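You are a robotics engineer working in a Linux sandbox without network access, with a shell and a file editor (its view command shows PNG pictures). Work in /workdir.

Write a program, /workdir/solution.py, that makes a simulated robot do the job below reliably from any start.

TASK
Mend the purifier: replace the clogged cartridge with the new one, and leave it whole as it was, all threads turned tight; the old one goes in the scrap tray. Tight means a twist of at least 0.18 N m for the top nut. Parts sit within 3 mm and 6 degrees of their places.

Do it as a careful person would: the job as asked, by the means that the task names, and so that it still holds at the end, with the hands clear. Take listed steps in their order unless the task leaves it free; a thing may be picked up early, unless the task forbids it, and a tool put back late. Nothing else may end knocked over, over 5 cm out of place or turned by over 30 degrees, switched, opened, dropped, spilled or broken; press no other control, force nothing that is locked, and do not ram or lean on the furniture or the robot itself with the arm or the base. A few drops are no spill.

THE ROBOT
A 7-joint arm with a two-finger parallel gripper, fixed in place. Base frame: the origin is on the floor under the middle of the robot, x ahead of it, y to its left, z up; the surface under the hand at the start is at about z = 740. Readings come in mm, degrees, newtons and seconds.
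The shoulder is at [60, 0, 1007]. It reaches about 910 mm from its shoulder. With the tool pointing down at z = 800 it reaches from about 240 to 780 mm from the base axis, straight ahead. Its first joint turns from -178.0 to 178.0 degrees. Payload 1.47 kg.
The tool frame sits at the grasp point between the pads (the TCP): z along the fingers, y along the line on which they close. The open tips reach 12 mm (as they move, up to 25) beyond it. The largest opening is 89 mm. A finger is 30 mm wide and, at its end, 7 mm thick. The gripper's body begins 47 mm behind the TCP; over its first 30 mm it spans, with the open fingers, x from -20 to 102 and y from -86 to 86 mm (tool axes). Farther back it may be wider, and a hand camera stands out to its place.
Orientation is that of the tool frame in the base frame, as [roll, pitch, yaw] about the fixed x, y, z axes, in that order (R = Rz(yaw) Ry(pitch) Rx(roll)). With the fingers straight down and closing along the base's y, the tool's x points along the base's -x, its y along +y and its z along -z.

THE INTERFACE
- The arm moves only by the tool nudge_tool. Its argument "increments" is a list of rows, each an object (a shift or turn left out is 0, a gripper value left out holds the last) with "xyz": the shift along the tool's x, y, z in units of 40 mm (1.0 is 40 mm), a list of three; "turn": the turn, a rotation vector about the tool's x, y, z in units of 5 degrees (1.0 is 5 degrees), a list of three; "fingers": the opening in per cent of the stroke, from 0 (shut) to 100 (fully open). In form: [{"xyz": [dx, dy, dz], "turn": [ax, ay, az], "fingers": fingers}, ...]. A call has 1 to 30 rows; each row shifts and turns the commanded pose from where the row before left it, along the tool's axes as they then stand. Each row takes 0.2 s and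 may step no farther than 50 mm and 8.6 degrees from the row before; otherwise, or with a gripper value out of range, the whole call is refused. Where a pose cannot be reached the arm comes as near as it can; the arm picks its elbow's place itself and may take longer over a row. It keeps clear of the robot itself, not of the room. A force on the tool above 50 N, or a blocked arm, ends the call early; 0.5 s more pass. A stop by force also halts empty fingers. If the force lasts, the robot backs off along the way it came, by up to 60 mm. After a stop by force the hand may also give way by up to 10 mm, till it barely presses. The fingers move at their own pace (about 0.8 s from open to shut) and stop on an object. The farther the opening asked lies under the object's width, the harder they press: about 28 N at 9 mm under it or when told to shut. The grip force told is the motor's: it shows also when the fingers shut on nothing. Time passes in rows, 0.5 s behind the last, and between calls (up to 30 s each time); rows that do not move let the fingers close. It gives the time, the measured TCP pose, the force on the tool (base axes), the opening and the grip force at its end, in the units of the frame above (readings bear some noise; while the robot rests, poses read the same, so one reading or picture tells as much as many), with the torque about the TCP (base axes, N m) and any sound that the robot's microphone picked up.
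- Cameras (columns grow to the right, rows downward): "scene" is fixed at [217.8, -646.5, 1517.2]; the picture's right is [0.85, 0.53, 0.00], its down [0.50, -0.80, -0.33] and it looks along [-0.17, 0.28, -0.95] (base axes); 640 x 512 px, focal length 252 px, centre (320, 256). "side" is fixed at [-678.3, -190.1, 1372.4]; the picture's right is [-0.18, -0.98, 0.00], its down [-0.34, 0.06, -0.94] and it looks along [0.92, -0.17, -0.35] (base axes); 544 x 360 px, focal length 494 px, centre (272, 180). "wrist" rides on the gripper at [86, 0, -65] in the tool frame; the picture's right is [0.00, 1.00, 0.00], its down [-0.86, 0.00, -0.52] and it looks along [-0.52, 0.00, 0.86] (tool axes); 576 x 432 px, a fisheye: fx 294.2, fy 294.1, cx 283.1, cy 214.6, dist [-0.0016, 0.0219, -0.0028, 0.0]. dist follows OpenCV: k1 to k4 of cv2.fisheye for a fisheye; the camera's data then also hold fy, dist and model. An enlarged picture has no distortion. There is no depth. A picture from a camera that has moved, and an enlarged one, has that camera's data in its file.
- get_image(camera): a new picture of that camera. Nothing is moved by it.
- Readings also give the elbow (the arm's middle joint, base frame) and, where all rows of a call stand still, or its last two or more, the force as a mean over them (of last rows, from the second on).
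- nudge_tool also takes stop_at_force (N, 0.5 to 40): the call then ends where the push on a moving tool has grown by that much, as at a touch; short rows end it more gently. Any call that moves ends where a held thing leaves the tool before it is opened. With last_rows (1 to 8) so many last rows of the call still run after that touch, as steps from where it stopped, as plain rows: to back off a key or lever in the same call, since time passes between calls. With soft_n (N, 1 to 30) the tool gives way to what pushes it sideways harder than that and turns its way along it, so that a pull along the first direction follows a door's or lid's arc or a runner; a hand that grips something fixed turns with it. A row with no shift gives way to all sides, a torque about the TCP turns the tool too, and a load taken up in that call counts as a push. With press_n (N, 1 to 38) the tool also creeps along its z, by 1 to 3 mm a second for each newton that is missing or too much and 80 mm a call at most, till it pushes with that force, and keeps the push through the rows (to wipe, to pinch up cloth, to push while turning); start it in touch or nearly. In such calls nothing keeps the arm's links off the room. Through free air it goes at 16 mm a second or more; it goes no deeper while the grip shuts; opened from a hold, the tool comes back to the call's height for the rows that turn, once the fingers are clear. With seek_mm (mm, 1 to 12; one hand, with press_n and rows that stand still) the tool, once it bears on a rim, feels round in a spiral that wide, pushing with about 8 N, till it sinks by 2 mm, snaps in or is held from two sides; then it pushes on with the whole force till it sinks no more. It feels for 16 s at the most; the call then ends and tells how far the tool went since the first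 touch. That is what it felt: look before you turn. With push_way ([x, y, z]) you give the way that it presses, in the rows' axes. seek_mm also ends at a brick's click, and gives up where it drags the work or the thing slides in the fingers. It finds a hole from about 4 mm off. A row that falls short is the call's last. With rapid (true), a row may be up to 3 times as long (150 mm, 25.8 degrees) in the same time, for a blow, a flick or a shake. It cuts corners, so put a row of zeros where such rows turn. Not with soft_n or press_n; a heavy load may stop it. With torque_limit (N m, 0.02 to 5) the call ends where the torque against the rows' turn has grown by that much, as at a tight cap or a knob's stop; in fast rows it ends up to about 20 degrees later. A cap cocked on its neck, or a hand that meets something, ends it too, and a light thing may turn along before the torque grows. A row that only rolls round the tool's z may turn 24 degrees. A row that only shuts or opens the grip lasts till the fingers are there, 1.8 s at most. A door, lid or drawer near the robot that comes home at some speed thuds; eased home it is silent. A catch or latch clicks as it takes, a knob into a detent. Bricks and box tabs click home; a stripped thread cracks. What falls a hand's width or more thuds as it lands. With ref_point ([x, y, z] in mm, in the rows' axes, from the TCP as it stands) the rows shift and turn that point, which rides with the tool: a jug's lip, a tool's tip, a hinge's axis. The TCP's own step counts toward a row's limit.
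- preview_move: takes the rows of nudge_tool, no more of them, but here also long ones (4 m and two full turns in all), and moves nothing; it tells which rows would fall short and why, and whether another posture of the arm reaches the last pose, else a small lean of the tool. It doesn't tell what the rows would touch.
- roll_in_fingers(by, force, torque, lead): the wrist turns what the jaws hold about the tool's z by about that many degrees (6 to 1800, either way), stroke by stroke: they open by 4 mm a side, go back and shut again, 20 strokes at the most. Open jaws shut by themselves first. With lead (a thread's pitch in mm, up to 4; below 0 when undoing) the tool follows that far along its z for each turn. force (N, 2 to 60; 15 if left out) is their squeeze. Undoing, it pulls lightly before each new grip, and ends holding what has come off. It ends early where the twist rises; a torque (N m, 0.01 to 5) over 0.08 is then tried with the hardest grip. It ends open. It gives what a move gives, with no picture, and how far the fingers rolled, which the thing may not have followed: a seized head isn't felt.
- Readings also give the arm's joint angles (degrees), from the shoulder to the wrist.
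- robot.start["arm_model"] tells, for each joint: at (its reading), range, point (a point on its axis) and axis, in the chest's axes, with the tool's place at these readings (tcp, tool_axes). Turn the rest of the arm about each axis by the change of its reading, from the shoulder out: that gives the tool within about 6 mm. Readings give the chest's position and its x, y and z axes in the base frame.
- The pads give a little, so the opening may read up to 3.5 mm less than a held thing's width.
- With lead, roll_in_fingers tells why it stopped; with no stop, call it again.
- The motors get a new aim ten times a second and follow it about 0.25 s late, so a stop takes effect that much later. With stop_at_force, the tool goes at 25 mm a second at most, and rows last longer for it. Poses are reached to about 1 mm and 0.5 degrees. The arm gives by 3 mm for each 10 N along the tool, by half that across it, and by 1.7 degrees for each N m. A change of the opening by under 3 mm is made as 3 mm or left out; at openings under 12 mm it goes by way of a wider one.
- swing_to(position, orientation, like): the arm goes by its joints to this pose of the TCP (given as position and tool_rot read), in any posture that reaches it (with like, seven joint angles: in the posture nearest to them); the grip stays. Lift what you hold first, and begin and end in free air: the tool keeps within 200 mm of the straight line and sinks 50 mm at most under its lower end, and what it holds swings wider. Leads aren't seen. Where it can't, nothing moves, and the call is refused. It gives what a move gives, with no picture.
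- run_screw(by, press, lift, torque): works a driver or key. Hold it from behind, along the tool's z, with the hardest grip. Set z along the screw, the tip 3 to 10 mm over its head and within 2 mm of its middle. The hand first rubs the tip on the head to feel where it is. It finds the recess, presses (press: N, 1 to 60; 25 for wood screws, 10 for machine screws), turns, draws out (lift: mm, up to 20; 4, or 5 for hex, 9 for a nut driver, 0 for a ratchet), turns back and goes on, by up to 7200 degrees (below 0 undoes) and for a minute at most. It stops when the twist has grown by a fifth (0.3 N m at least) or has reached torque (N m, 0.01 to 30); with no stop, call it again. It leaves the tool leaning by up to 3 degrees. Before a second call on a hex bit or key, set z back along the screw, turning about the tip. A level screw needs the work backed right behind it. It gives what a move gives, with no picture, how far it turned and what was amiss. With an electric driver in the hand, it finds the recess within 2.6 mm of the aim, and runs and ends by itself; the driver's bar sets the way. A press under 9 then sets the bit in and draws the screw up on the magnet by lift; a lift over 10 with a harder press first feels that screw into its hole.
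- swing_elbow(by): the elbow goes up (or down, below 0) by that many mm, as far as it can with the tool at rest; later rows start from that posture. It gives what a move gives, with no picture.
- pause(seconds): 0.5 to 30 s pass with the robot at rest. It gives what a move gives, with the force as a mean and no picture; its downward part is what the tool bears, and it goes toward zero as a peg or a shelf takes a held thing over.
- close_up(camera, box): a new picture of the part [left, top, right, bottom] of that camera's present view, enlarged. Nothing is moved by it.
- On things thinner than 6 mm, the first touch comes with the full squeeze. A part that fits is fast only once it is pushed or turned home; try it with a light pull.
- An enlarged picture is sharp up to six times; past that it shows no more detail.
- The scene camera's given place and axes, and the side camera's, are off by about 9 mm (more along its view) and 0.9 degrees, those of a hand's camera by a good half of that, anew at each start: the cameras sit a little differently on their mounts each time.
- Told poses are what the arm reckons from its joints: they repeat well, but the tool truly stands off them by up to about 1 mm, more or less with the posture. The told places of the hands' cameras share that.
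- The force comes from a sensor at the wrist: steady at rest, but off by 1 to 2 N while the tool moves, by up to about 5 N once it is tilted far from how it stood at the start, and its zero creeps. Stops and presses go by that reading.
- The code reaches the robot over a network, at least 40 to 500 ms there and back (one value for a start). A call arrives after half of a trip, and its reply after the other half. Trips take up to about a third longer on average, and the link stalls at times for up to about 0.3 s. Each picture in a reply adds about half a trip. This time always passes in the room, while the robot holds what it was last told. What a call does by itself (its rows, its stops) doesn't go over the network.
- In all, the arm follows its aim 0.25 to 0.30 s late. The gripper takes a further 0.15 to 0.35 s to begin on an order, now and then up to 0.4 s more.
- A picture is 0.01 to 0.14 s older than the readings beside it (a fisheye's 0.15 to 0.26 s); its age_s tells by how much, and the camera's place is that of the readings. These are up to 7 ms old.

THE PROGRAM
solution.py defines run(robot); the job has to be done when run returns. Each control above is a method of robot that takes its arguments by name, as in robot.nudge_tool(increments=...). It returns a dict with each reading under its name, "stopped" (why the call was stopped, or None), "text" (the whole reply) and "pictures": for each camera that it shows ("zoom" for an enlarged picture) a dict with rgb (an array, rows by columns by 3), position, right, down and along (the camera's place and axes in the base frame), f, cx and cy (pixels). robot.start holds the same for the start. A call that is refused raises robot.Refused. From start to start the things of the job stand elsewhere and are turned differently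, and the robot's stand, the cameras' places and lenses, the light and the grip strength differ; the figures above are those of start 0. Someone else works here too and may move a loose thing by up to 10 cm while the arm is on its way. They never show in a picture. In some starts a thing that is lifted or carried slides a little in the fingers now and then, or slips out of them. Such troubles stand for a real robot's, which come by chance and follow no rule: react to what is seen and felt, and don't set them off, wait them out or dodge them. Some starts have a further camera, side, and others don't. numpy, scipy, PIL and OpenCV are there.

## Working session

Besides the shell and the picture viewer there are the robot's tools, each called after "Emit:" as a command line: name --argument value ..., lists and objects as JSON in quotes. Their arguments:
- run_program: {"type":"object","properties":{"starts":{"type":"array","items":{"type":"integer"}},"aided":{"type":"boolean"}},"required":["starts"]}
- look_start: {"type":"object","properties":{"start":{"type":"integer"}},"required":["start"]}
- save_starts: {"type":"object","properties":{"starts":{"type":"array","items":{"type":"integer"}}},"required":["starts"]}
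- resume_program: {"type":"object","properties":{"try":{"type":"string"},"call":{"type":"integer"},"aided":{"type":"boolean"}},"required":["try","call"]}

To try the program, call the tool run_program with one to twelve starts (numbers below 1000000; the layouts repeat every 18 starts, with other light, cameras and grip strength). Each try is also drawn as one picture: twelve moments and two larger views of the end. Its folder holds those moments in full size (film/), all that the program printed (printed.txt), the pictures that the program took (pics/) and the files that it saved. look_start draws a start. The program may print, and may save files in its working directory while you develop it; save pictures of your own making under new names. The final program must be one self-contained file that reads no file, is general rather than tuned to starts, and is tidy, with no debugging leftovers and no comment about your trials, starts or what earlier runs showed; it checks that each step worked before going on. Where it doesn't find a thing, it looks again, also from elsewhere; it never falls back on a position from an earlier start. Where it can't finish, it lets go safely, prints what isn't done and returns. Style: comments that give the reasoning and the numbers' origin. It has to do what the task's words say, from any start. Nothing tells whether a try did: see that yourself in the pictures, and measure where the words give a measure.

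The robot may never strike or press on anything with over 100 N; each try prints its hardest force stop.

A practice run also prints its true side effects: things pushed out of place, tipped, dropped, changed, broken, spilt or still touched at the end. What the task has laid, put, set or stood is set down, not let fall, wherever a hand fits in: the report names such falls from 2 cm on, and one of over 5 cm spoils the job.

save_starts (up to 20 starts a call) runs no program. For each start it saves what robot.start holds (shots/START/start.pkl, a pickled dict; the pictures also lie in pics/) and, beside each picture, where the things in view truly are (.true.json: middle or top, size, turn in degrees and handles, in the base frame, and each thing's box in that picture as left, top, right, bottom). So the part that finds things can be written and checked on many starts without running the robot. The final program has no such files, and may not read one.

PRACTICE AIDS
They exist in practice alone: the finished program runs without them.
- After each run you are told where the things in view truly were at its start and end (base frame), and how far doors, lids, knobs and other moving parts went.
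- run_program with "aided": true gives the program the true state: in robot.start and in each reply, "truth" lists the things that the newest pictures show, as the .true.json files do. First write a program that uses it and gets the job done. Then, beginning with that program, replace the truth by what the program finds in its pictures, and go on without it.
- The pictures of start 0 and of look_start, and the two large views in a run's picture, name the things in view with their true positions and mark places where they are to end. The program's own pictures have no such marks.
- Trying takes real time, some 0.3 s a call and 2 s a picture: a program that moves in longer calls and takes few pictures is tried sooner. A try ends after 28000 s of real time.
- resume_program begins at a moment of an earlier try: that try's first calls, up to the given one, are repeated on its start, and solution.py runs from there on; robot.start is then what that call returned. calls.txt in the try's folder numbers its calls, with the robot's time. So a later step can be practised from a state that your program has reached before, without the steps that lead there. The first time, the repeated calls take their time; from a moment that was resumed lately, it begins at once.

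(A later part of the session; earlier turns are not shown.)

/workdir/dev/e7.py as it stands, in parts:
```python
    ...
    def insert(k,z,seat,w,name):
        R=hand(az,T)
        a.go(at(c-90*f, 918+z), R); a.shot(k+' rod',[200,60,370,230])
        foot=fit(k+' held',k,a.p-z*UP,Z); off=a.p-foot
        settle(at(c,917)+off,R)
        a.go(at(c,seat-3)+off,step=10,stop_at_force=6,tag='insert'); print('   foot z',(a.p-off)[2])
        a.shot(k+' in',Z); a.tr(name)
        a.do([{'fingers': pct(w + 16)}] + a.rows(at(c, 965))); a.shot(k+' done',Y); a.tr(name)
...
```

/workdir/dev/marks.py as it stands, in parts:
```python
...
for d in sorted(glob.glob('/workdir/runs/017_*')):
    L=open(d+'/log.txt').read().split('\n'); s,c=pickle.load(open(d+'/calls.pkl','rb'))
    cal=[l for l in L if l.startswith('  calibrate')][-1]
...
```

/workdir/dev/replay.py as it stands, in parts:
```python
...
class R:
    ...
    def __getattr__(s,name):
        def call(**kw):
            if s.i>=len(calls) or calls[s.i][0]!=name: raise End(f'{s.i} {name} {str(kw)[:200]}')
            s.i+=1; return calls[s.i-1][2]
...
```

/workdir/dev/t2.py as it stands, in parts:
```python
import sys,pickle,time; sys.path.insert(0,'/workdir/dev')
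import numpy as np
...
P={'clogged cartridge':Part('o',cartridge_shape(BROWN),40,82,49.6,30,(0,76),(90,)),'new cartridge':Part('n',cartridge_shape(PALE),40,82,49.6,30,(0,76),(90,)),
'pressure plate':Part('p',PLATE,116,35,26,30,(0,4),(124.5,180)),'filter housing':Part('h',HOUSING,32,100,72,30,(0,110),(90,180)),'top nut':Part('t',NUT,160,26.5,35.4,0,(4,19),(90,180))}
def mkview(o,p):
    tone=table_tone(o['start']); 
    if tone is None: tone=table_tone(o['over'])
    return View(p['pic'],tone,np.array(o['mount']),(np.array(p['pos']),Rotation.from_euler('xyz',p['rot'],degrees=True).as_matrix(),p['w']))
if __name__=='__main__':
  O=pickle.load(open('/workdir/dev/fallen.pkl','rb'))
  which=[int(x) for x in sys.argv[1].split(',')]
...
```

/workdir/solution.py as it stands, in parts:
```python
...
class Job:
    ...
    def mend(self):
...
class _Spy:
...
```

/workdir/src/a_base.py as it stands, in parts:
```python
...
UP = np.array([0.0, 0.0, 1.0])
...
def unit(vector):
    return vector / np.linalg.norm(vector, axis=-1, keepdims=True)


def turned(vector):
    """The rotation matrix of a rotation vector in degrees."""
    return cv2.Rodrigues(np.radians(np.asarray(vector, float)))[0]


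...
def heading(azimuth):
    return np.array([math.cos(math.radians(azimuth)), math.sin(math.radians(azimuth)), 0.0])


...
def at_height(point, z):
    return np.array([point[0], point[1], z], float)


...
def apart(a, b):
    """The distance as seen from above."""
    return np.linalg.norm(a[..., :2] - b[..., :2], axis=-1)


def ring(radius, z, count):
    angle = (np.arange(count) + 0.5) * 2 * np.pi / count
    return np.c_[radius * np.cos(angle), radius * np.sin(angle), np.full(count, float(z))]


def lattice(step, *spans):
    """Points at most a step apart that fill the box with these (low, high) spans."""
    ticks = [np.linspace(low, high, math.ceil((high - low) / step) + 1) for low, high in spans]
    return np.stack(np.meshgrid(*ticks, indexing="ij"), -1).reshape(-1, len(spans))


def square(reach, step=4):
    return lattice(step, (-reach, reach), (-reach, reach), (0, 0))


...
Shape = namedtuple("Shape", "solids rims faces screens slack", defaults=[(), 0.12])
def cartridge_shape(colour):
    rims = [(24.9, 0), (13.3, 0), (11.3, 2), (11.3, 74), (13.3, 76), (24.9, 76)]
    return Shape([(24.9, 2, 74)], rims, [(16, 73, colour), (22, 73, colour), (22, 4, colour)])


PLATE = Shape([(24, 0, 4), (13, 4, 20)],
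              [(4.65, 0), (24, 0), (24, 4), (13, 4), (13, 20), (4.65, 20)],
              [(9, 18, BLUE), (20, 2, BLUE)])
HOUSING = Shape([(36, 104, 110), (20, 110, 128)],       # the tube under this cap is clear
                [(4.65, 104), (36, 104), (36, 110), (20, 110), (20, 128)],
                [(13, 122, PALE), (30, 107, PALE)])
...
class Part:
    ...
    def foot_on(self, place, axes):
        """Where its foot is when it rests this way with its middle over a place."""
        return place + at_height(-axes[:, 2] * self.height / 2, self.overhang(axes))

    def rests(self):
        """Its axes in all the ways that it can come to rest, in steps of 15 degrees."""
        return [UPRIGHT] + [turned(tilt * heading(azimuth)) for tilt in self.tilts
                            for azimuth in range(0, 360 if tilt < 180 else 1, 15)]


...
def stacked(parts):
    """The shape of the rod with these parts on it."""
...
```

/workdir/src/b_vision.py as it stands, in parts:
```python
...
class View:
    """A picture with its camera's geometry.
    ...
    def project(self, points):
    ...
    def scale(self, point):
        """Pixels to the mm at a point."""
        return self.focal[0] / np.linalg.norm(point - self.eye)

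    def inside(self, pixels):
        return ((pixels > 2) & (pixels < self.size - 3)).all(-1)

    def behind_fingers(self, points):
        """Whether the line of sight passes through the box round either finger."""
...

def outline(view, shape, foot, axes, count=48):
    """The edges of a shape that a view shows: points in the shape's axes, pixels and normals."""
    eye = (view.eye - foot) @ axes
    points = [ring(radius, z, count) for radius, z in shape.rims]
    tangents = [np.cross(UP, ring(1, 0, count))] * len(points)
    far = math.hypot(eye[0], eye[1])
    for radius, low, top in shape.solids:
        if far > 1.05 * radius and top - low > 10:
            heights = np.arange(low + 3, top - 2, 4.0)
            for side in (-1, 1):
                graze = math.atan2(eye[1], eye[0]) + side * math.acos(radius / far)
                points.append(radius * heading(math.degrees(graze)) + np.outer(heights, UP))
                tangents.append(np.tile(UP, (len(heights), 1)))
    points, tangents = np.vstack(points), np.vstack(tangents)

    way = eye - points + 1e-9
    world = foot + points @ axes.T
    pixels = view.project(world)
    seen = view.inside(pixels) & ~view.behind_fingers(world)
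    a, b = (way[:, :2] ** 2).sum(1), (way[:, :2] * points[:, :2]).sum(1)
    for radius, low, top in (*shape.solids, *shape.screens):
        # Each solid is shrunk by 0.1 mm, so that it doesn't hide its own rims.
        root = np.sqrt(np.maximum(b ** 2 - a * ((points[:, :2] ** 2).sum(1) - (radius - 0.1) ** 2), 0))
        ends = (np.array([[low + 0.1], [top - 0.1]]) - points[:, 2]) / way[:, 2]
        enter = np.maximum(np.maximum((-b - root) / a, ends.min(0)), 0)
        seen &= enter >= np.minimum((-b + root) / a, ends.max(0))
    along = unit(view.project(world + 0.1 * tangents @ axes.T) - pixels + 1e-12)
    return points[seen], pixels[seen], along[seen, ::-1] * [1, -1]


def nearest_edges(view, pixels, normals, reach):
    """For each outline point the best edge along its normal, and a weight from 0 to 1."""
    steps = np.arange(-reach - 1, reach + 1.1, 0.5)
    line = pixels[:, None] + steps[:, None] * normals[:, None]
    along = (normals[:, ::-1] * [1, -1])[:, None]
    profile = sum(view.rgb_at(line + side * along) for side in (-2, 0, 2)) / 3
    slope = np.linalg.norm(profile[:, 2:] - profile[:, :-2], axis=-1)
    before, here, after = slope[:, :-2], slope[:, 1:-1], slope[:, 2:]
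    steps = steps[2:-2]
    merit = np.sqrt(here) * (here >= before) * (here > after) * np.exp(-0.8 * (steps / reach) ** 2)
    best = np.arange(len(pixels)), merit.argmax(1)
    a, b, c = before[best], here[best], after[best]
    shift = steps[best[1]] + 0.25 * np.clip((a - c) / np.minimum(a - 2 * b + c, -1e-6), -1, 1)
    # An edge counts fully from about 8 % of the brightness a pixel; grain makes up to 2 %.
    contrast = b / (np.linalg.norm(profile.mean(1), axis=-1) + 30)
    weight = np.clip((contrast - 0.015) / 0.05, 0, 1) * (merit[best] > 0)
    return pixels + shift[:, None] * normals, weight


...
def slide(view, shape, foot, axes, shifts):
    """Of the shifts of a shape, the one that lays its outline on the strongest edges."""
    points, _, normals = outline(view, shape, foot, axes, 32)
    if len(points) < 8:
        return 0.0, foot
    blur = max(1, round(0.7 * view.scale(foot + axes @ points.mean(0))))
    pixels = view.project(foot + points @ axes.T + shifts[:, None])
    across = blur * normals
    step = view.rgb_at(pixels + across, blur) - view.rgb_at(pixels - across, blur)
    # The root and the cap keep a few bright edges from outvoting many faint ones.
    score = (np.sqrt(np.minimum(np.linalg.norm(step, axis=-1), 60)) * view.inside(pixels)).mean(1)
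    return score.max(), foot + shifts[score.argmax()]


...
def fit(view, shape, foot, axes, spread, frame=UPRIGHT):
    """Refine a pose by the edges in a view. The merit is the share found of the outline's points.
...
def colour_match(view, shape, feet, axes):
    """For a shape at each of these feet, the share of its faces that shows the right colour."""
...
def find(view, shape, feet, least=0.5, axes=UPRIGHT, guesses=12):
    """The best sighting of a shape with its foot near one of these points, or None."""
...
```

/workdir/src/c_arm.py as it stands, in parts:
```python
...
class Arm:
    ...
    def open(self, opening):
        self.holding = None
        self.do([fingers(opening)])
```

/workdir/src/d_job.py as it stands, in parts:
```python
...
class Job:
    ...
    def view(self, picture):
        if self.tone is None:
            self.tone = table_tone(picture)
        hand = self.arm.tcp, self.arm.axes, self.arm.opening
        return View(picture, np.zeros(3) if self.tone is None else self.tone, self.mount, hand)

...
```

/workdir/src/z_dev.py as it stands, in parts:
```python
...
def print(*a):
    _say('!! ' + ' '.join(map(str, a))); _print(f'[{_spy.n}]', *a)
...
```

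```bash
cd /workdir && cat > dev/t3.py <<'EOF'
import sys; sys.path.insert(0,'/workdir/dev')
from t2 import *
from PIL import Image
O=pickle.load(open('/workdir/dev/fallen.pkl','rb'))
tiles=[]; k=int(sys.argv[1]); size=int(sys.argv[2])
for i in map(int,sys.argv[3:]):
    o=O[i]; part=P[o['t']['name']]; p=o['pics'][k]; v=mkview(o,p); c=np.array(p['t']['centre'])
    places=at_height(c+[5,-7,0],o['rod'][2])+square(24)
    S=[s for ax in part.rests() if abs(ax[2,2])<0.9 for s in [find(v,part.shape,part.foot_on(places,ax),0.1,ax,4)] if s]
    im=(255*(p['pic']['rgb']/255.)**0.8).astype(np.uint8)
    cp=v.project(c); h=v.scale(c)*(part.height/2+28)
    z=size/(2*h); M=np.array([[z,0,-(cp[0]-h)*z],[0,z,-(cp[1]-h)*z]]); im=cv2.warpAffine(im,M,(size,size),flags=cv2.INTER_CUBIC)
    if S:
        s=max(S,key=lambda s:s.merit); _,px,_=outline(v,part.shape,s.foot,s.axes)
        for q in px: cv2.circle(im,tuple(int(round(a)) for a in M@np.r_[q,1]),1,(255,0,255),-1)
        cv2.putText(im,f'{i} {s.merit:.2f} cm {colour_match(v,part.shape,s.foot[None],s.axes)[0]:.2f}',(3,14),0,0.5,(255,255,0),1)
    tiles.append(im)
n=min(len(tiles),1300//size)
while len(tiles)%n: tiles.append(tiles[0]*0)
Image.fromarray(np.vstack([np.hstack(tiles[i:i+n]) for i in range(0,len(tiles),n)])).save('/tmp/o.png')
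EOF
python3 - <<'EOF'
import pickle
O=pickle.load(open('/workdir/dev/fallen.pkl','rb'))
for i,o in enumerate(O): print(i,o['run'],o['t']['name'],[round(x) for x in o['t']['centre']],o['t'].get('tilt'),len(o['pics']))
EOF
```

```text
0 017_start0 clogged cartridge [441, 526, 25] 90 3
1 017_start0 new cartridge [111, -621, 778] 0 3
2 017_start0 top nut [302, -389, 750] 0 3
3 017_start1 clogged cartridge [636, -552, 765] 90 3
4 017_start1 new cartridge [519, -241, 765] 90 3
5 017_start1 pressure plate [-52, -574, 756] 125 3
6 017_start1 top nut [374, -297, 750] 0 3
7 017_start10 clogged cartridge [548, 343, 778] 0 3
8 017_start10 new cartridge [713, -286, 765] 90 3
9 017_start10 pressure plate [812, -124, 750] 0 3
10 017_start12 clogged cartridge [626, -159, 778] 0 3
11 017_start12 filter housing [-79, -701, 776] 90 3
12 017_start12 pressure plate [-127, -578, 750] 180 3
13 017_start16 clogged cartridge [458, 540, 765] 90 3
14 017_start16 filter housing [492, -147, 804] 180 3
15 017_start17 clogged cartridge [713, 173, 769] 90 3
16 017_start17 filter housing [442, -694, 776] 90 3
17 017_start17 new cartridge [702, -401, 765] 90 3
18 017_start17 pressure plate [532, -400, 756] 125 3
19 017_start17 top nut [512, 31, 750] 0 3
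20 017_start3 clogged cartridge [423, -610, 765] 90 3
21 017_start3 filter housing [356, -367, 804] 180 3
22 017_start3 new cartridge [721, 26, 765] 90 3
23 017_start3 pressure plate [697, -239, 756] 125 3
24 017_start4 clogged cartridge [544, 337, 778] 0 3
25 017_start4 filter housing [613, 554, 776] 90 3
26 017_start4 new cartridge [609, -269, 778] 0 3
27 017_start4 pressure plate [901, -64, 751] 4 3
28 017_start4 top nut [505, -80, 750] 0 3
29 017_start7 clogged cartridge [153, -168, 70] 91 3
30 017_start9 clogged cartridge [346, -211, 765] 90 3
```

```bash
cd /workdir && python3 dev/t3.py 2 325 3 4 8 13 15 17 20 22 30 5 18 23 11 16 25
```

```text
(no output)
```

View /tmp/o.png

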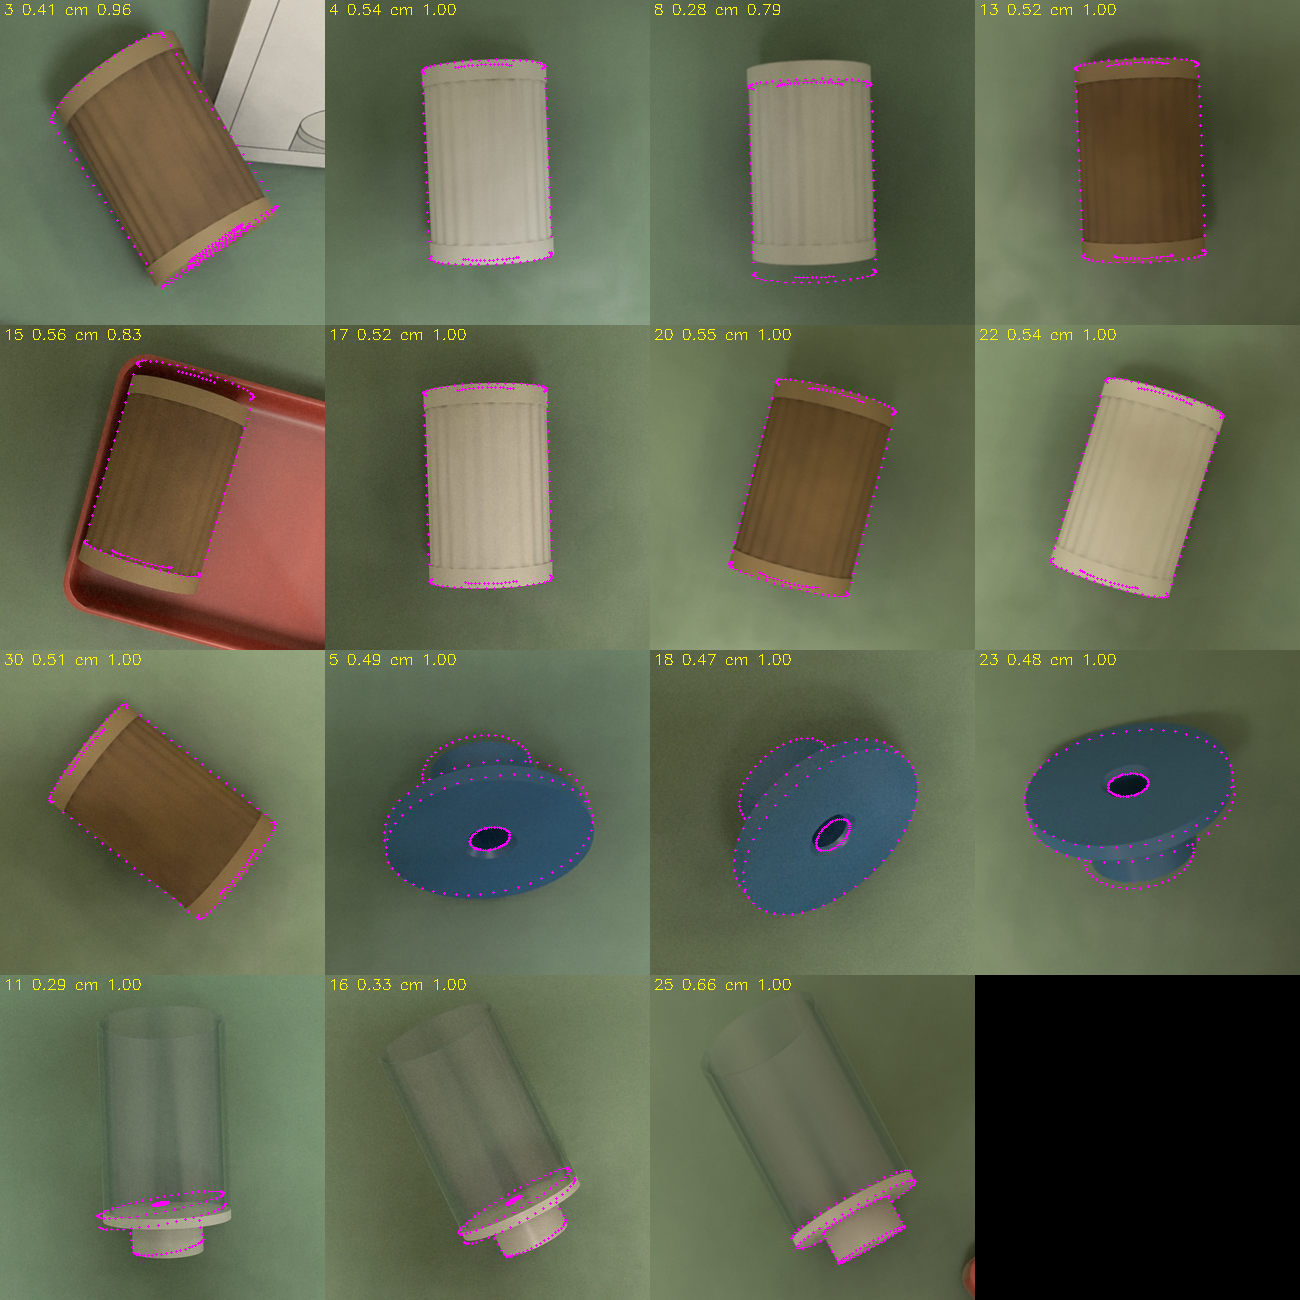

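```bash
cd /workdir && cat > dev/t4.py <<'EOF'
import sys; sys.path.insert(0,'/workdir/dev')
from t2 import *
from PIL import Image
O=pickle.load(open('/workdir/dev/fallen.pkl','rb'))
tiles=[]; k=2; size=430
for i in (11,16,25,5,18,23):
    o=O[i]; part=P[o['t']['name']]; p=o['pics'][k]; v=mkview(o,p); c=np.array(p['t']['centre'])
    places=at_height(c+[2,-3,0],o['rod'][2])+square(12)
    S=[s for a in range(0,360,4) for ax in [turned(part.tilts[0]*heading(a))] for s in [find(v,part.shape,part.foot_on(places,ax),0.1,ax,2)] if s]
    s=max(S,key=lambda s:s.merit); m0=s.merit
    s=fit(v,part.shape,s.foot,s.axes,(3,3,3,4,4,4))
    print(i,m0,s.merit,s.foot+s.axes[:,2]*part.height/2-c, math.degrees(math.acos(s.axes[2,2])), p['t'])
    im=(255*(p['pic']['rgb']/255.)**0.8).astype(np.uint8)
    c2=s.foot+s.axes[:,2]*(part.height-(20 if part.height>50 else 10))
    cp=v.project(c2); h=v.scale(c)*(part.radius+8)
    z=size/(2*h); M=np.array([[z,0,-(cp[0]-h)*z],[0,z,-(cp[1]-h)*z]]); im=cv2.warpAffine(im,M,(size,size),flags=cv2.INTER_CUBIC)
    _,px,_=outline(v,part.shape,s.foot,s.axes)
    for q in px: cv2.circle(im,tuple(int(round(a)) for a in M@np.r_[q,1]),1,(255,0,255),-1)
    tiles.append(im)
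n=3
Image.fromarray(np.vstack([np.hstack(tiles[i:i+n]) for i in range(0,len(tiles),n)])).save('/tmp/o.png')
EOF
python3 dev/t4.py | cut -c1-250
```

```text
11 0.47045838832855225 0.5685104 [-0.7  0.9 -3.6] 89.31372491586211 {'name': 'filter housing', 'centre': [-79.0, -701.0, 776.0], 'size': [72.0, 72.0, 128.0], 'yaw': 170.0, 'tilt': 90, 'foot_top_z': [728.0, 824.0]}
16 0.5644482970237732 0.59294325 [ 0.4  0.6 -3.3] 89.5107775998099 {'name': 'filter housing', 'centre': [442.0, -694.0, 776.0], 'size': [72.0, 72.0, 128.0], 'yaw': -126.0, 'tilt': 90, 'foot_top_z': [727.0, 825.0]}
25 0.670559823513031 0.6481211 [ 0.1 -1.9 -1.8] 90.2098333280585 {'name': 'filter housing', 'centre': [613.0, 554.0, 776.0], 'size': [72.0, 72.0, 128.0], 'yaw': -15.0, 'tilt': 90, 'foot_top_z': [731.0, 821.0]}
5 0.5018941164016724 0.6147931 [ 0.2 -1.1 -2.1] 125.72189305383445 {'name': 'pressure plate', 'centre': [-52.0, -574.0, 756.0], 'size': [48.0, 48.0, 20.0], 'yaw': 148.0, 'tilt': 125, 'foot_top_z': [723.0, 790.0]}
18 0.5042772889137268 0.50394255 [ 2.4 -0.6 -1.2] 124.93960119655969 {'name': 'pressure plate', 'centre': [532.0, -400.0, 756.0], 'size': [48.0, 48.0, 20.0], 'yaw': -112.0, 'tilt': 125, 'foot_top_z': [723.0, 789.0]}
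23 0.48965516686439514 0.6239203 [-1.5  1.  -4.1] 122.64317685521077 {'name': 'pressure plate', 'centre': [697.0, -239.0, 756.0], 'size': [48.0, 48.0, 20.0], 'yaw': 113.0, 'tilt': 125, 'foot_top_z': [723.0, 790.0]}
```

View /tmp/o.png

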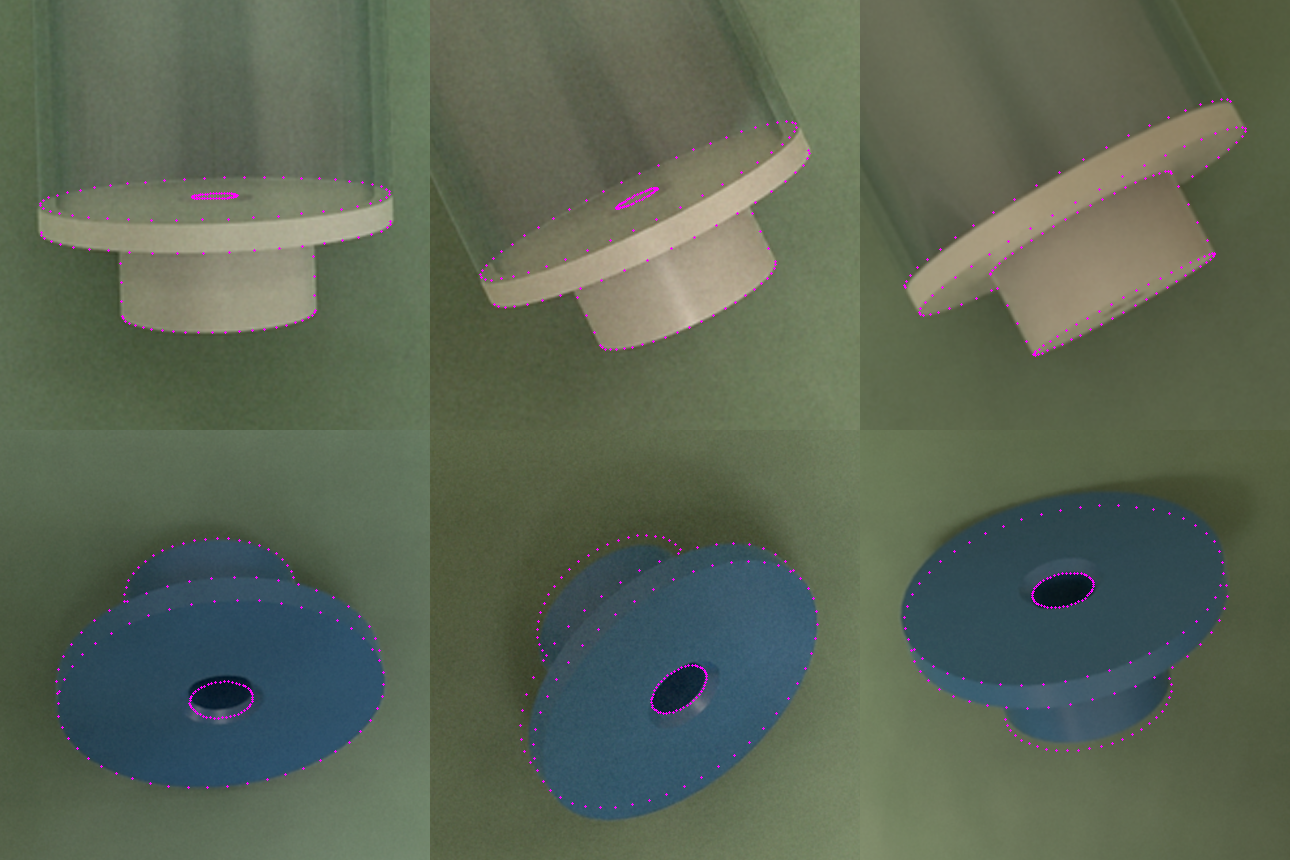

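```bash
cd /workdir && grep -n "screens" src/*.py | head; cat > dev/rec.py <<'EOF'
# record the vision calls of run 016 by replaying its own solution
import sys,pickle,glob,os,importlib.util,numpy as np
os.chdir('/tmp'); R=[]
for d in sorted(glob.glob('/workdir/runs/016_*')):
    spec=importlib.util.spec_from_file_location('S',d+'/solution.py'); S=importlib.util.module_from_spec(spec); spec.loader.exec_module(S)
    start,calls=pickle.load(open(d+'/calls.pkl','rb'))
    class End(BaseException): pass
    class Rb:
        class Refused(Exception): pass
        def __init__(s): s.start=start; s.i=0
        def __getattr__(s,name):
            def call(**kw):
                if s.i>=len(calls) or calls[s.i][0]!=name: raise End(f'{s.i} {name}')
                s.i+=1; return calls[s.i-1][2]
            return call
    rb=Rb(); job=S.Job(S._Spy(rb)); S._spy=job.robot; S.print=lambda *a:None
    key=lambda p:['old','new','plate','housing','nut'][job.parts.index(p)]
    def vrec(v): return dict(pic=v.picture,tone=v.tone,mount=job.mount.copy(),hand=v.hand)
    def shp(shape):
        for p in job.parts:
            if p.shape is shape: return key(p)
        return [key(p) for p in job.stack]
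    f0=S.find
    def find(view,shape,around,reach,least=0.5,axes=S.UPRIGHT):
        r=f0(view,shape,around,reach,least=least,axes=axes)
        R.append(dict(kind='find',run=d[14:],call=rb.i,view=vrec(view),shape=shp(shape),around=around,reach=reach,least=least,axes=axes,old=r and (r.foot,r.merit),truth=calls[rb.i-1][2].get('truth'),who=sys._getframe(1).f_code.co_name))
        return r
    S.find=find
    c0=S.calibrate
    def calibrate(views,shape,foot):
        vs=[vrec(v) for v in views]; r=c0(views,shape,foot)
        R.append(dict(kind='cal',run=d[14:],call=rb.i,views=vs,foot=foot,old=(r[0].foot,r[0].merit,r[1]),truth=calls[rb.i-1][2].get('truth'))); return r
    S.calibrate=calibrate
    h0=S.Job.check_hold; z0=S.Job.zoom; last=[None]
    def zoom(s,*a): last[0]=z0(s,*a); return last[0]
    S.Job.zoom=zoom
    def check_hold(s):
        before=(s.hold.foot,s.hold.axes); h0(s)
        R.append(dict(kind='hold',run=d[14:],call=rb.i,view=vrec(last[0]),shape=key(s.held),before=before,after=(s.hold.foot,s.hold.axes),truth=calls[rb.i-1][2].get('truth')))
    S.Job.check_hold=check_hold
    try: job.mend(); print(d,'ok',rb.i,len(calls))
    except (End,Exception) as e: print(d,repr(e)[:80],rb.i,len(calls))
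pickle.dump(R,open('/workdir/dev/rec.pkl','wb')); print(len(R))
EOF
time python3 dev/rec.py; ls -la dev/rec.pkl
```

```text
src/a_base.py:125:#   screens: cylinders of other things that may hide it
src/a_base.py:127:Shape = namedtuple("Shape", "solids rims faces screens slack", defaults=[(), 0.12])
src/b_vision.py:114:    for radius, low, top in (*shape.solids, *shape.screens):
/workdir/runs/016_start10 ok 164 164
/workdir/runs/016_start11 ok 185 185
/workdir/runs/016_start12 ok 158 158
/workdir/runs/016_start13 ok 160 160
/workdir/runs/016_start14 ok 158 158
/workdir/runs/016_start15 Stuck('the clogged cartridge was not found') 97 97
/workdir/runs/016_start16 ok 151 151
/workdir/runs/016_start4 ok 155 155
/workdir/runs/016_start5 ok 153 153
/workdir/runs/016_start6 ok 164 164
/workdir/runs/016_start8 Stuck('the housing was not found') 150 150
/workdir/runs/016_start9 ok 156 156
492
-rw-r--r-- 1 agent agent 418430607 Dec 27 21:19 dev/rec.pkl
real	1m55.976s
user	1m50.878s
sys	0m6.292s
```

```bash
cd /workdir && python3 - <<'EOF'
import re
a=open('src/a_base.py').read()
a=a.replace('''#   screens: cylinders of other things that may hide it
''','')
a=a.replace('Shape = namedtuple("Shape", "solids rims faces screens slack", defaults=[(), 0.12])','Shape = namedtuple("Shape", "solids rims faces slack", defaults=[0.12])')
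a=a.replace('return Shape([(24.9, 2, 74)], rims,','return Shape([(24.9, 0, 76)], rims,')
a=a.replace('[(4.65, 0), (24, 0), (24, 4), (13, 4), (13, 20), (4.65, 20)]','[(4.65, 1.8), (24, 0), (24, 4), (13, 4), (13, 20), (4.65, 20)]')
a=a.replace('Shape([(36, 104, 110), (20, 110, 128)]','Shape([(36, 105, 110), (20, 110, 128)]').replace('[(4.65, 104), (36, 104), (36, 110)','[(4.65, 107), (36, 105), (36, 110)')
open('src/a_base.py','w').write(a)
b=open('src/b_vision.py').read()
old=b[b.index('def outline('):b.index('def nearest_edges')]
new='''def outline(view, shape, foot, axes):
    """The edges of a shape that a view shows: points in the shape's axes, pixels and normals."""
    eye = (view.eye - foot) @ axes
    points = np.vstack([ring(radius, z, round(12 + 1.5 * radius)) for radius, z in shape.rims])
    points, tangents = [points], [unit(np.cross(UP, points))]
    far = math.hypot(eye[0], eye[1])
    for radius, low, top in shape.solids:
        if far > 1.05 * radius and top - low > 10:
            heights = np.arange(low + 3, top - 2, 4.0)
            for side in (-1, 1):
                graze = math.atan2(eye[1], eye[0]) + side * math.acos(radius / far)
                points.append(radius * heading(math.degrees(graze)) + np.outer(heights, UP))
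                tangents.append(np.tile(UP, (len(heights), 1)))
    points, tangents = np.vstack(points), np.vstack(tangents)

    way = eye - points + 1e-9
    world = foot + points @ axes.T
    pixels = view.project(world)
    seen = view.inside(pixels) & ~view.behind_fingers(world)
    a, b = (way[:, :2] ** 2).sum(1), (way[:, :2] * points[:, :2]).sum(1)
    for radius, low, top in shape.solids:
        # Each solid is shrunk by 0.1 mm, so that it doesn't hide its own rims. The edge of a
        # bore lies under a chamfer, and shows whenever the end face over it does.
        z, outside = points[:, 2], (points[:, :2] ** 2).sum(1) - (radius - 0.1) ** 2
        z = np.where((outside < 0) & (z > low) & (z < top), np.where(z - low < top - z, low, top), z)
        root = np.sqrt(np.maximum(b ** 2 - a * outside, 0))
        ends = (np.array([[low + 0.1], [top - 0.1]]) - z) / way[:, 2]
        enter = np.maximum(np.maximum((-b - root) / a, ends.min(0)), 0)
        seen &= enter >= np.minimum((-b + root) / a, ends.max(0))
    along = unit(view.project(world + 0.1 * tangents @ axes.T) - pixels + 1e-12)
    return points[seen], pixels[seen], along[seen, ::-1] * [1, -1]


'''
b=b.replace(old,new).replace('outline(view, shape, foot, axes, 32)','outline(view, shape, foot, axes)')
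open('src/b_vision.py','w').write(b)
EOF
cat > dev/reg.py <<'EOF'
import sys; sys.path.insert(0,'/workdir/dev')
from t2 import *
K=dict(old='clogged cartridge',new='new cartridge',plate='pressure plate',housing='filter housing',nut='top nut')
R=pickle.load(open('/workdir/dev/rec.pkl','rb'))
V=lambda v:View(v['pic'],v['tone'],v['mount'],v['hand'])
kinds=sys.argv[1].split(',')
T={}
for r in R:
    if r['kind'] not in kinds: continue
    if r['kind']=='find':
        st=isinstance(r['shape'],list); shape=stacked([P[K[k]] for k in r['shape']]) if st else P[K[r['shape']]].shape
        s=find(V(r['view']),shape,r['around']+square(r['reach']),r['least'],r['axes'])
        name=K[r['shape'][-1]] if st and r['shape'] else ('rod' if st else K[r['shape']])
        t=[t for t in r['truth'] if t['name']==name]
        key=(r['who'],'stack%d'%len(r['shape']) if st else r['shape'],'zoom' if r['view']['pic'].get('model')!='fisheye' else 'wide')
        if (s is None)!=(r['old'] is None) or (s and apart(s.foot,r['old'][0])>2): print(r['run'],r['call'],key,'old',r['old'],'new',s and (s.foot,s.merit),t and t[0]['centre'])
        if s and r['old']:
            c=np.array(t[0]['centre']) if t else r['old'][0]
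            T.setdefault(key,[]).append((r['old'][1],s.merit,apart(r['old'][0],c),apart(s.foot,c),apart(s.foot,r['old'][0])))
    if r['kind']=='cal':
        s,m=calibrate([V(v) for v in r['views']],stacked([P[K[k]] for k in ('old','plate','housing','nut')]),r['foot'])
        print(r['run'],np.round(s.foot-r['old'][0],2).tolist(),f"{r['old'][1]:.2f} {s.merit:.2f}",np.round(m-r['old'][2],2).tolist())
    if r['kind']=='hold':
        part=P[K[r['shape']]]; view=V(r['view']); tcp,A,_=view.hand
        foot,axes=tcp+A@r['before'][0],A@r['before'][1]; tries=[]
        for tip in range(-30,31,6):
            tipped=turned(tip*A[:,1])@axes; start=foot+(axes-tipped)@(part.height*UP)
            tries.append((*slide(view,part.shape,start,tipped,lattice(1.5,(-21,21),(0,0),(-9,24))@A.T),tipped))
        same=fit(view,part.shape,foot,axes,(2,0.5,2,0,0,0),A)
        moved=max((fit(view,part.shape,s,t,(3,0.5,3,0,5,0),A) for _,s,t in sorted(tries,key=lambda e:-e[0])[:3]),key=lambda s:s.merit)
        dec=moved.merit>max(same.merit+0.15,0.5) and np.linalg.norm(moved.foot-foot)>4
        olddec=np.linalg.norm(r['after'][0]-r['before'][0])>0
        t=[t for t in r['truth'] if t['name']==K[r['shape']]]
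        te=t and np.array(t[0]['centre'])-(foot+axes[:,2]*part.height/2)
        if dec or olddec or (t and np.linalg.norm(te)>3): print(r['run'],r['call'],r['shape'],'true',te,t and t[0].get('tilt'),'old',A@(r['after'][0]-r['before'][0]),'new',dec,moved.foot-foot,f'{same.merit:.2f} {moved.merit:.2f}')
        T.setdefault(('hold',r['shape']),[]).append((same.merit,moved.merit,np.linalg.norm(same.foot-foot),np.linalg.norm(moved.foot-foot),0))
np.set_printoptions(precision=2)
for k in sorted(T,key=str):
    a=np.array(T[k],float); print(k,len(a),'min',a.min(0)[:2],'mean',a.mean(0),'max',a.max(0)[2:])
EOF
(python3 dev/reg.py find > /tmp/r1.txt 2>&1 &) ; python3 dev/reg.py cal,hold; sleep 20; cat /tmp/r1.txt
```

```text
016_start10 [-0.04, 0.0, -0.05] 0.72 0.73 [-0.13, -0.03, 0.13, -0.03, 0.04, -0.02]
016_start11 [-0.02, 0.02, -0.07] 0.77 0.79 [0.13, 0.07, 0.05, 0.01, -0.04, 0.04]
016_start11 66 old true [-0.5  0.1 -5.3] 0 old [-0.1  1.4 -5.6] new True [-0.1  1.4 -5.7] 0.54 0.87
016_start12 [-0.01, 0.04, -0.1] 0.75 0.78 [0.09, -0.03, 0.11, -0.02, -0.03, -0.01]
016_start13 [0.0, 0.04, -0.25] 0.75 0.76 [0.09, -0.19, 0.22, -0.05, -0.03, 0.01]
016_start14 [-0.02, 0.05, -0.08] 0.74 0.75 [-0.08, -0.06, 0.11, -0.03, 0.02, -0.02]
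016_start15 [-0.02, -0.02, -0.12] 0.76 0.78 [0.05, -0.09, 0.08, -0.03, -0.01, 0.0]
016_start16 [-0.01, -0.06, -0.18] 0.74 0.75 [0.02, -0.27, 0.23, -0.08, -0.0, 0.07]
016_start4 [-0.02, -0.02, -0.17] 0.74 0.75 [-0.03, -0.06, 0.17, -0.02, 0.01, 0.03]
016_start5 [-0.03, -0.01, -0.05] 0.69 0.69 [0.01, 0.02, 0.19, -0.02, -0.0, 0.07]
016_start6 [0.0, 0.04, -0.18] 0.76 0.76 [-0.04, -0.16, 0.21, -0.04, 0.01, -0.03]
016_start8 [-0.04, 0.01, -0.21] 0.79 0.80 [0.04, -0.35, 0.22, -0.12, -0.01, 0.05]
016_start9 [0.02, 0.04, -0.13] 0.75 0.77 [-0.04, -0.03, 0.08, -0.02, -0.0, 0.01]
('hold', 'housing') 22 min [0.8  0.81] mean [0.91 0.91 0.86 0.92 0.  ] max [1.4  1.59 0.  ]
('hold', 'new') 11 min [0.69 0.75] mean [0.76 0.81 1.03 1.02 0.  ] max [1.3  1.99 0.  ]
('hold', 'nut') 10 min [0.86 0.89] mean [0.89 0.94 2.64 0.89 0.  ] max [3.75 2.21 0.  ]
('hold', 'old') 13 min [0.54 0.81] mean [0.8  0.86 1.05 1.32 0.  ] max [4.51 5.83 0.  ]
('hold', 'plate') 23 min [0.88 0.87] mean [0.93 0.93 0.91 1.07 0.  ] max [1.43 1.64 0.  ]
```

```bash
cd /workdir && sleep 45; cat /tmp/r1.txt | cut -c1-220; pgrep -f reg.py
```

```text
016_start10 82 ('finder', 'new', 'wide') old (array([ 467.6, -220.4,  739.3]), np.float64(0.5491071492433548)) new None [470.0, -223.0, 778.0]
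016_start11 5 ('confirm', 'stack4', 'zoom') old None new (array([ 428.8, -570.3,  740. ]), np.float64(0.4969957172870636)) [430.0, -571.0, 910.0]
016_start12 5 ('confirm', 'stack4', 'zoom') old None new (array([ 431.9, -505.8,  748. ]), np.float64(0.4035654366016388)) [430.0, -501.0, 910.0]
016_start4 5 ('confirm', 'stack4', 'zoom') old None new (array([656.6,  97.5, 740. ]), np.float64(0.4524973308046659)) [658.0, 100.0, 910.0]
016_start6 5 ('confirm', 'stack4', 'zoom') old None new (array([ 393.8, -540. ,  736. ]), np.float64(0.43517687916755676)) [395.0, -536.0, 910.0]
('confirm', 'new', 'wide') 11 min [0.74 0.77] mean [0.81 0.84 1.61 1.61 0.03] max [3.59 3.59 0.09]
('confirm', 'stack4', 'zoom') 36 min [0.4  0.48] mean [0.65 0.71 2.87 2.87 0.13] max [7.35 7.49 0.54]
('finder', 'housing', 'wide') 13 min [0.79 0.83] mean [0.94 0.95 0.98 0.98 0.02] max [1.84 1.88 0.04]
('finder', 'new', 'wide') 12 min [0.6  0.64] mean [0.66 0.7  0.93 0.95 0.06] max [1.77 1.8  0.26]
('finder', 'nut', 'wide') 11 min [0.83 0.92] mean [0.98 0.99 1.17 1.16 0.04] max [1.62 1.62 0.07]
('finder', 'plate', 'wide') 15 min [0.55 0.7 ] mean [0.8  0.86 0.96 0.96 0.03] max [1.59 1.56 0.06]
('finder', 'stack0', 'zoom') 11 min [0.65 0.65] mean [0.75 0.76 0.   0.09 0.09] max [0.   0.25 0.25]
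('finder', 'stack1', 'zoom') 11 min [0.73 0.74] mean [0.79 0.81 1.22 1.18 0.1 ] max [2.15 2.13 0.26]
('finder', 'stack2', 'zoom') 10 min [0.54 0.53] mean [0.64 0.64 1.09 1.07 0.19] max [1.41 1.53 1.01]
('finder', 'stack3', 'zoom') 10 min [0.71 0.78] mean [0.76 0.84 1.36 1.36 0.02] max [2.47 2.5  0.05]
('sight', 'housing', 'zoom') 46 min [0.74 0.77] mean [0.87 0.89 1.05 1.06 0.02] max [2.04 2.05 0.03]
('sight', 'new', 'zoom') 23 min [0.75 0.75] mean [0.86 0.82 1.13 1.13 0.02] max [2.02 2.   0.05]
('sight', 'nut', 'zoom') 45 min [0.43 0.79] mean [0.56 0.89 1.15 1.17 0.55] max [2.36 2.6  1.96]
('sight', 'old', 'zoom') 23 min [0.79 0.76] mean [0.86 0.83 1.12 1.12 0.02] max [2.01 2.02 0.04]
('sight', 'plate', 'zoom') 49 min [0.58 0.64] mean [0.78 0.79 1.06 1.06 0.03] max [1.96 1.97 0.16]
('survey', 'stack4', 'wide') 12 min [0.43 0.49] mean [0.6  0.63 4.11 4.12 0.17] max [10.12  9.98  0.63]
```

```bash
cd /workdir && cat > /tmp/q.py <<'EOF'
import sys; sys.path.insert(0,'/workdir/dev')
from t2 import *
from PIL import Image
R=pickle.load(open('/workdir/dev/rec.pkl','rb'))
V=lambda v:View(v['pic'],v['tone'],v['mount'],v['hand'])
tiles=[]
for r in [r for r in R if r['kind']=='find' and r['shape']=='new' and r['who']=='finder'][:4]:
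    v=V(r['view']); sh=P['new cartridge'].shape
    s=find(v,sh,r['around']+square(r['reach']),0.1)
    print(r['run'],r['call'],s and (s.foot,s.merit), s and colour_match(v,sh,s.foot[None],s.axes))
    im=(255*(v.picture['rgb']/255.)**0.8).astype(np.uint8); c=r['old'][0]+50*UP; size=320
    cp=v.project(c); h=v.scale(c)*60
    z=size/(2*h); M=np.array([[z,0,-(cp[0]-h)*z],[0,z,-(cp[1]-h)*z]]); im=cv2.warpAffine(im,M,(size,size),flags=cv2.INTER_CUBIC)
    _,px,_=outline(v,sh,s.foot,s.axes)
    for q in px: cv2.circle(im,tuple(int(round(a)) for a in M@np.r_[q,1]),1,(255,0,255),-1)
    tiles.append(im)
Image.fromarray(np.hstack(tiles)).save('/tmp/o.png')
EOF
python3 /tmp/q.py
```

```text
016_start10 78 (array([680.4,  20.1, 739.3]), np.float64(0.20331237092614174)) [0.9]Traceback (most recent call last):
  File "/tmp/q.py", line 11, in <module>
    im=(255*(v.picture['rgb']/255.)**0.8).astype(np.uint8); c=r['old'][0]+50*UP; size=320
                                                              ~~~~~~~~^^^
TypeError: 'NoneType' object is not subscriptable
```

View /tmp/o.png

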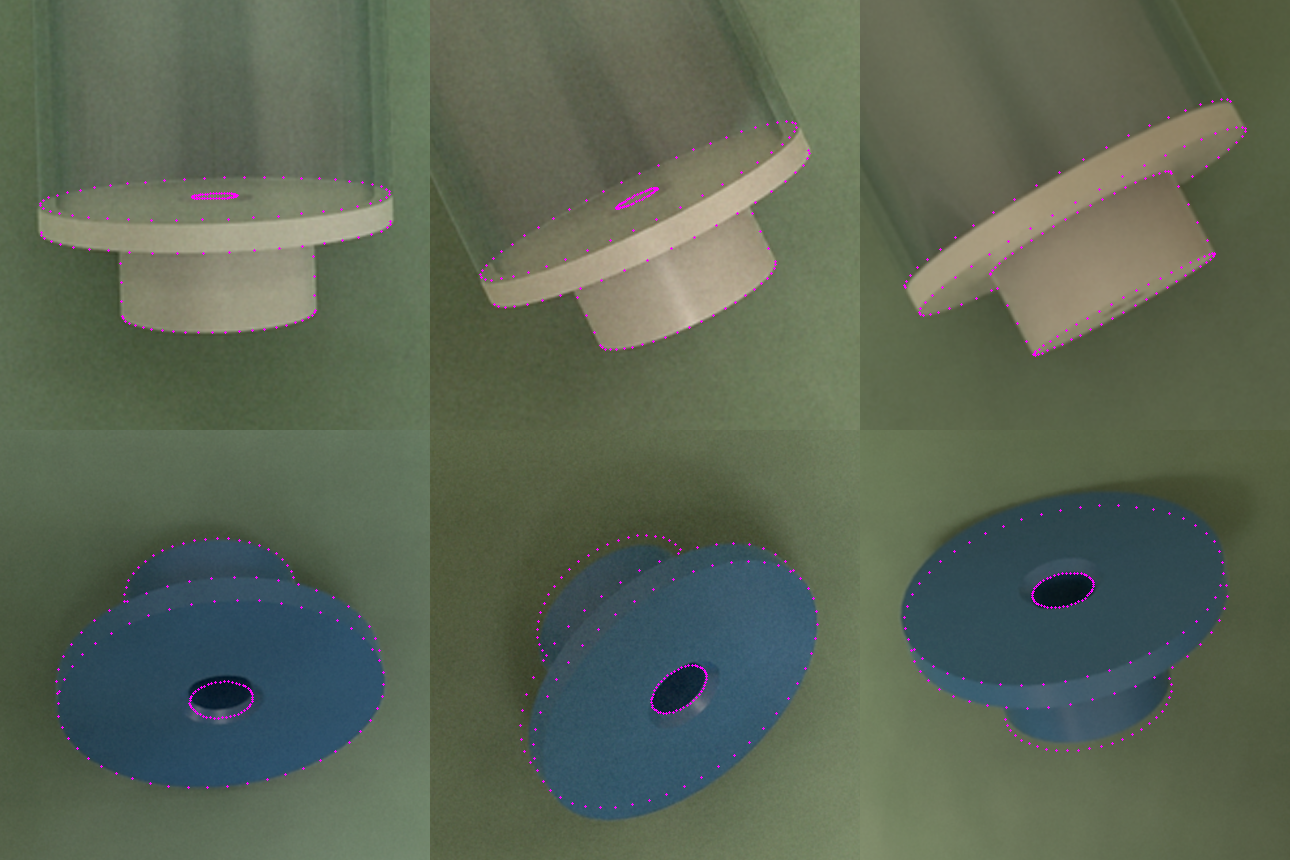

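```bash
cd /workdir && sed -i "s/and r\['who'\]=='finder'\]/and r['who']=='finder' and r['old']]/" /tmp/q.py && python3 /tmp/q.py
```

```text
016_start10 82 (array([ 467.8, -220.5,  739.3]), np.float64(0.41975309451421094)) [0.6]
016_start10 87 (array([ 458.8, -135.4,  739.3]), np.float64(0.6576736122369766)) [0.9]
016_start11 77 (array([ 239.9, -591.3,  739.4]), np.float64(0.7090908885002136)) [1.]
016_start11 90 (array([ 250.7, -584.3,  739.4]), np.float64(0.7496334910392761)) [1.]
```

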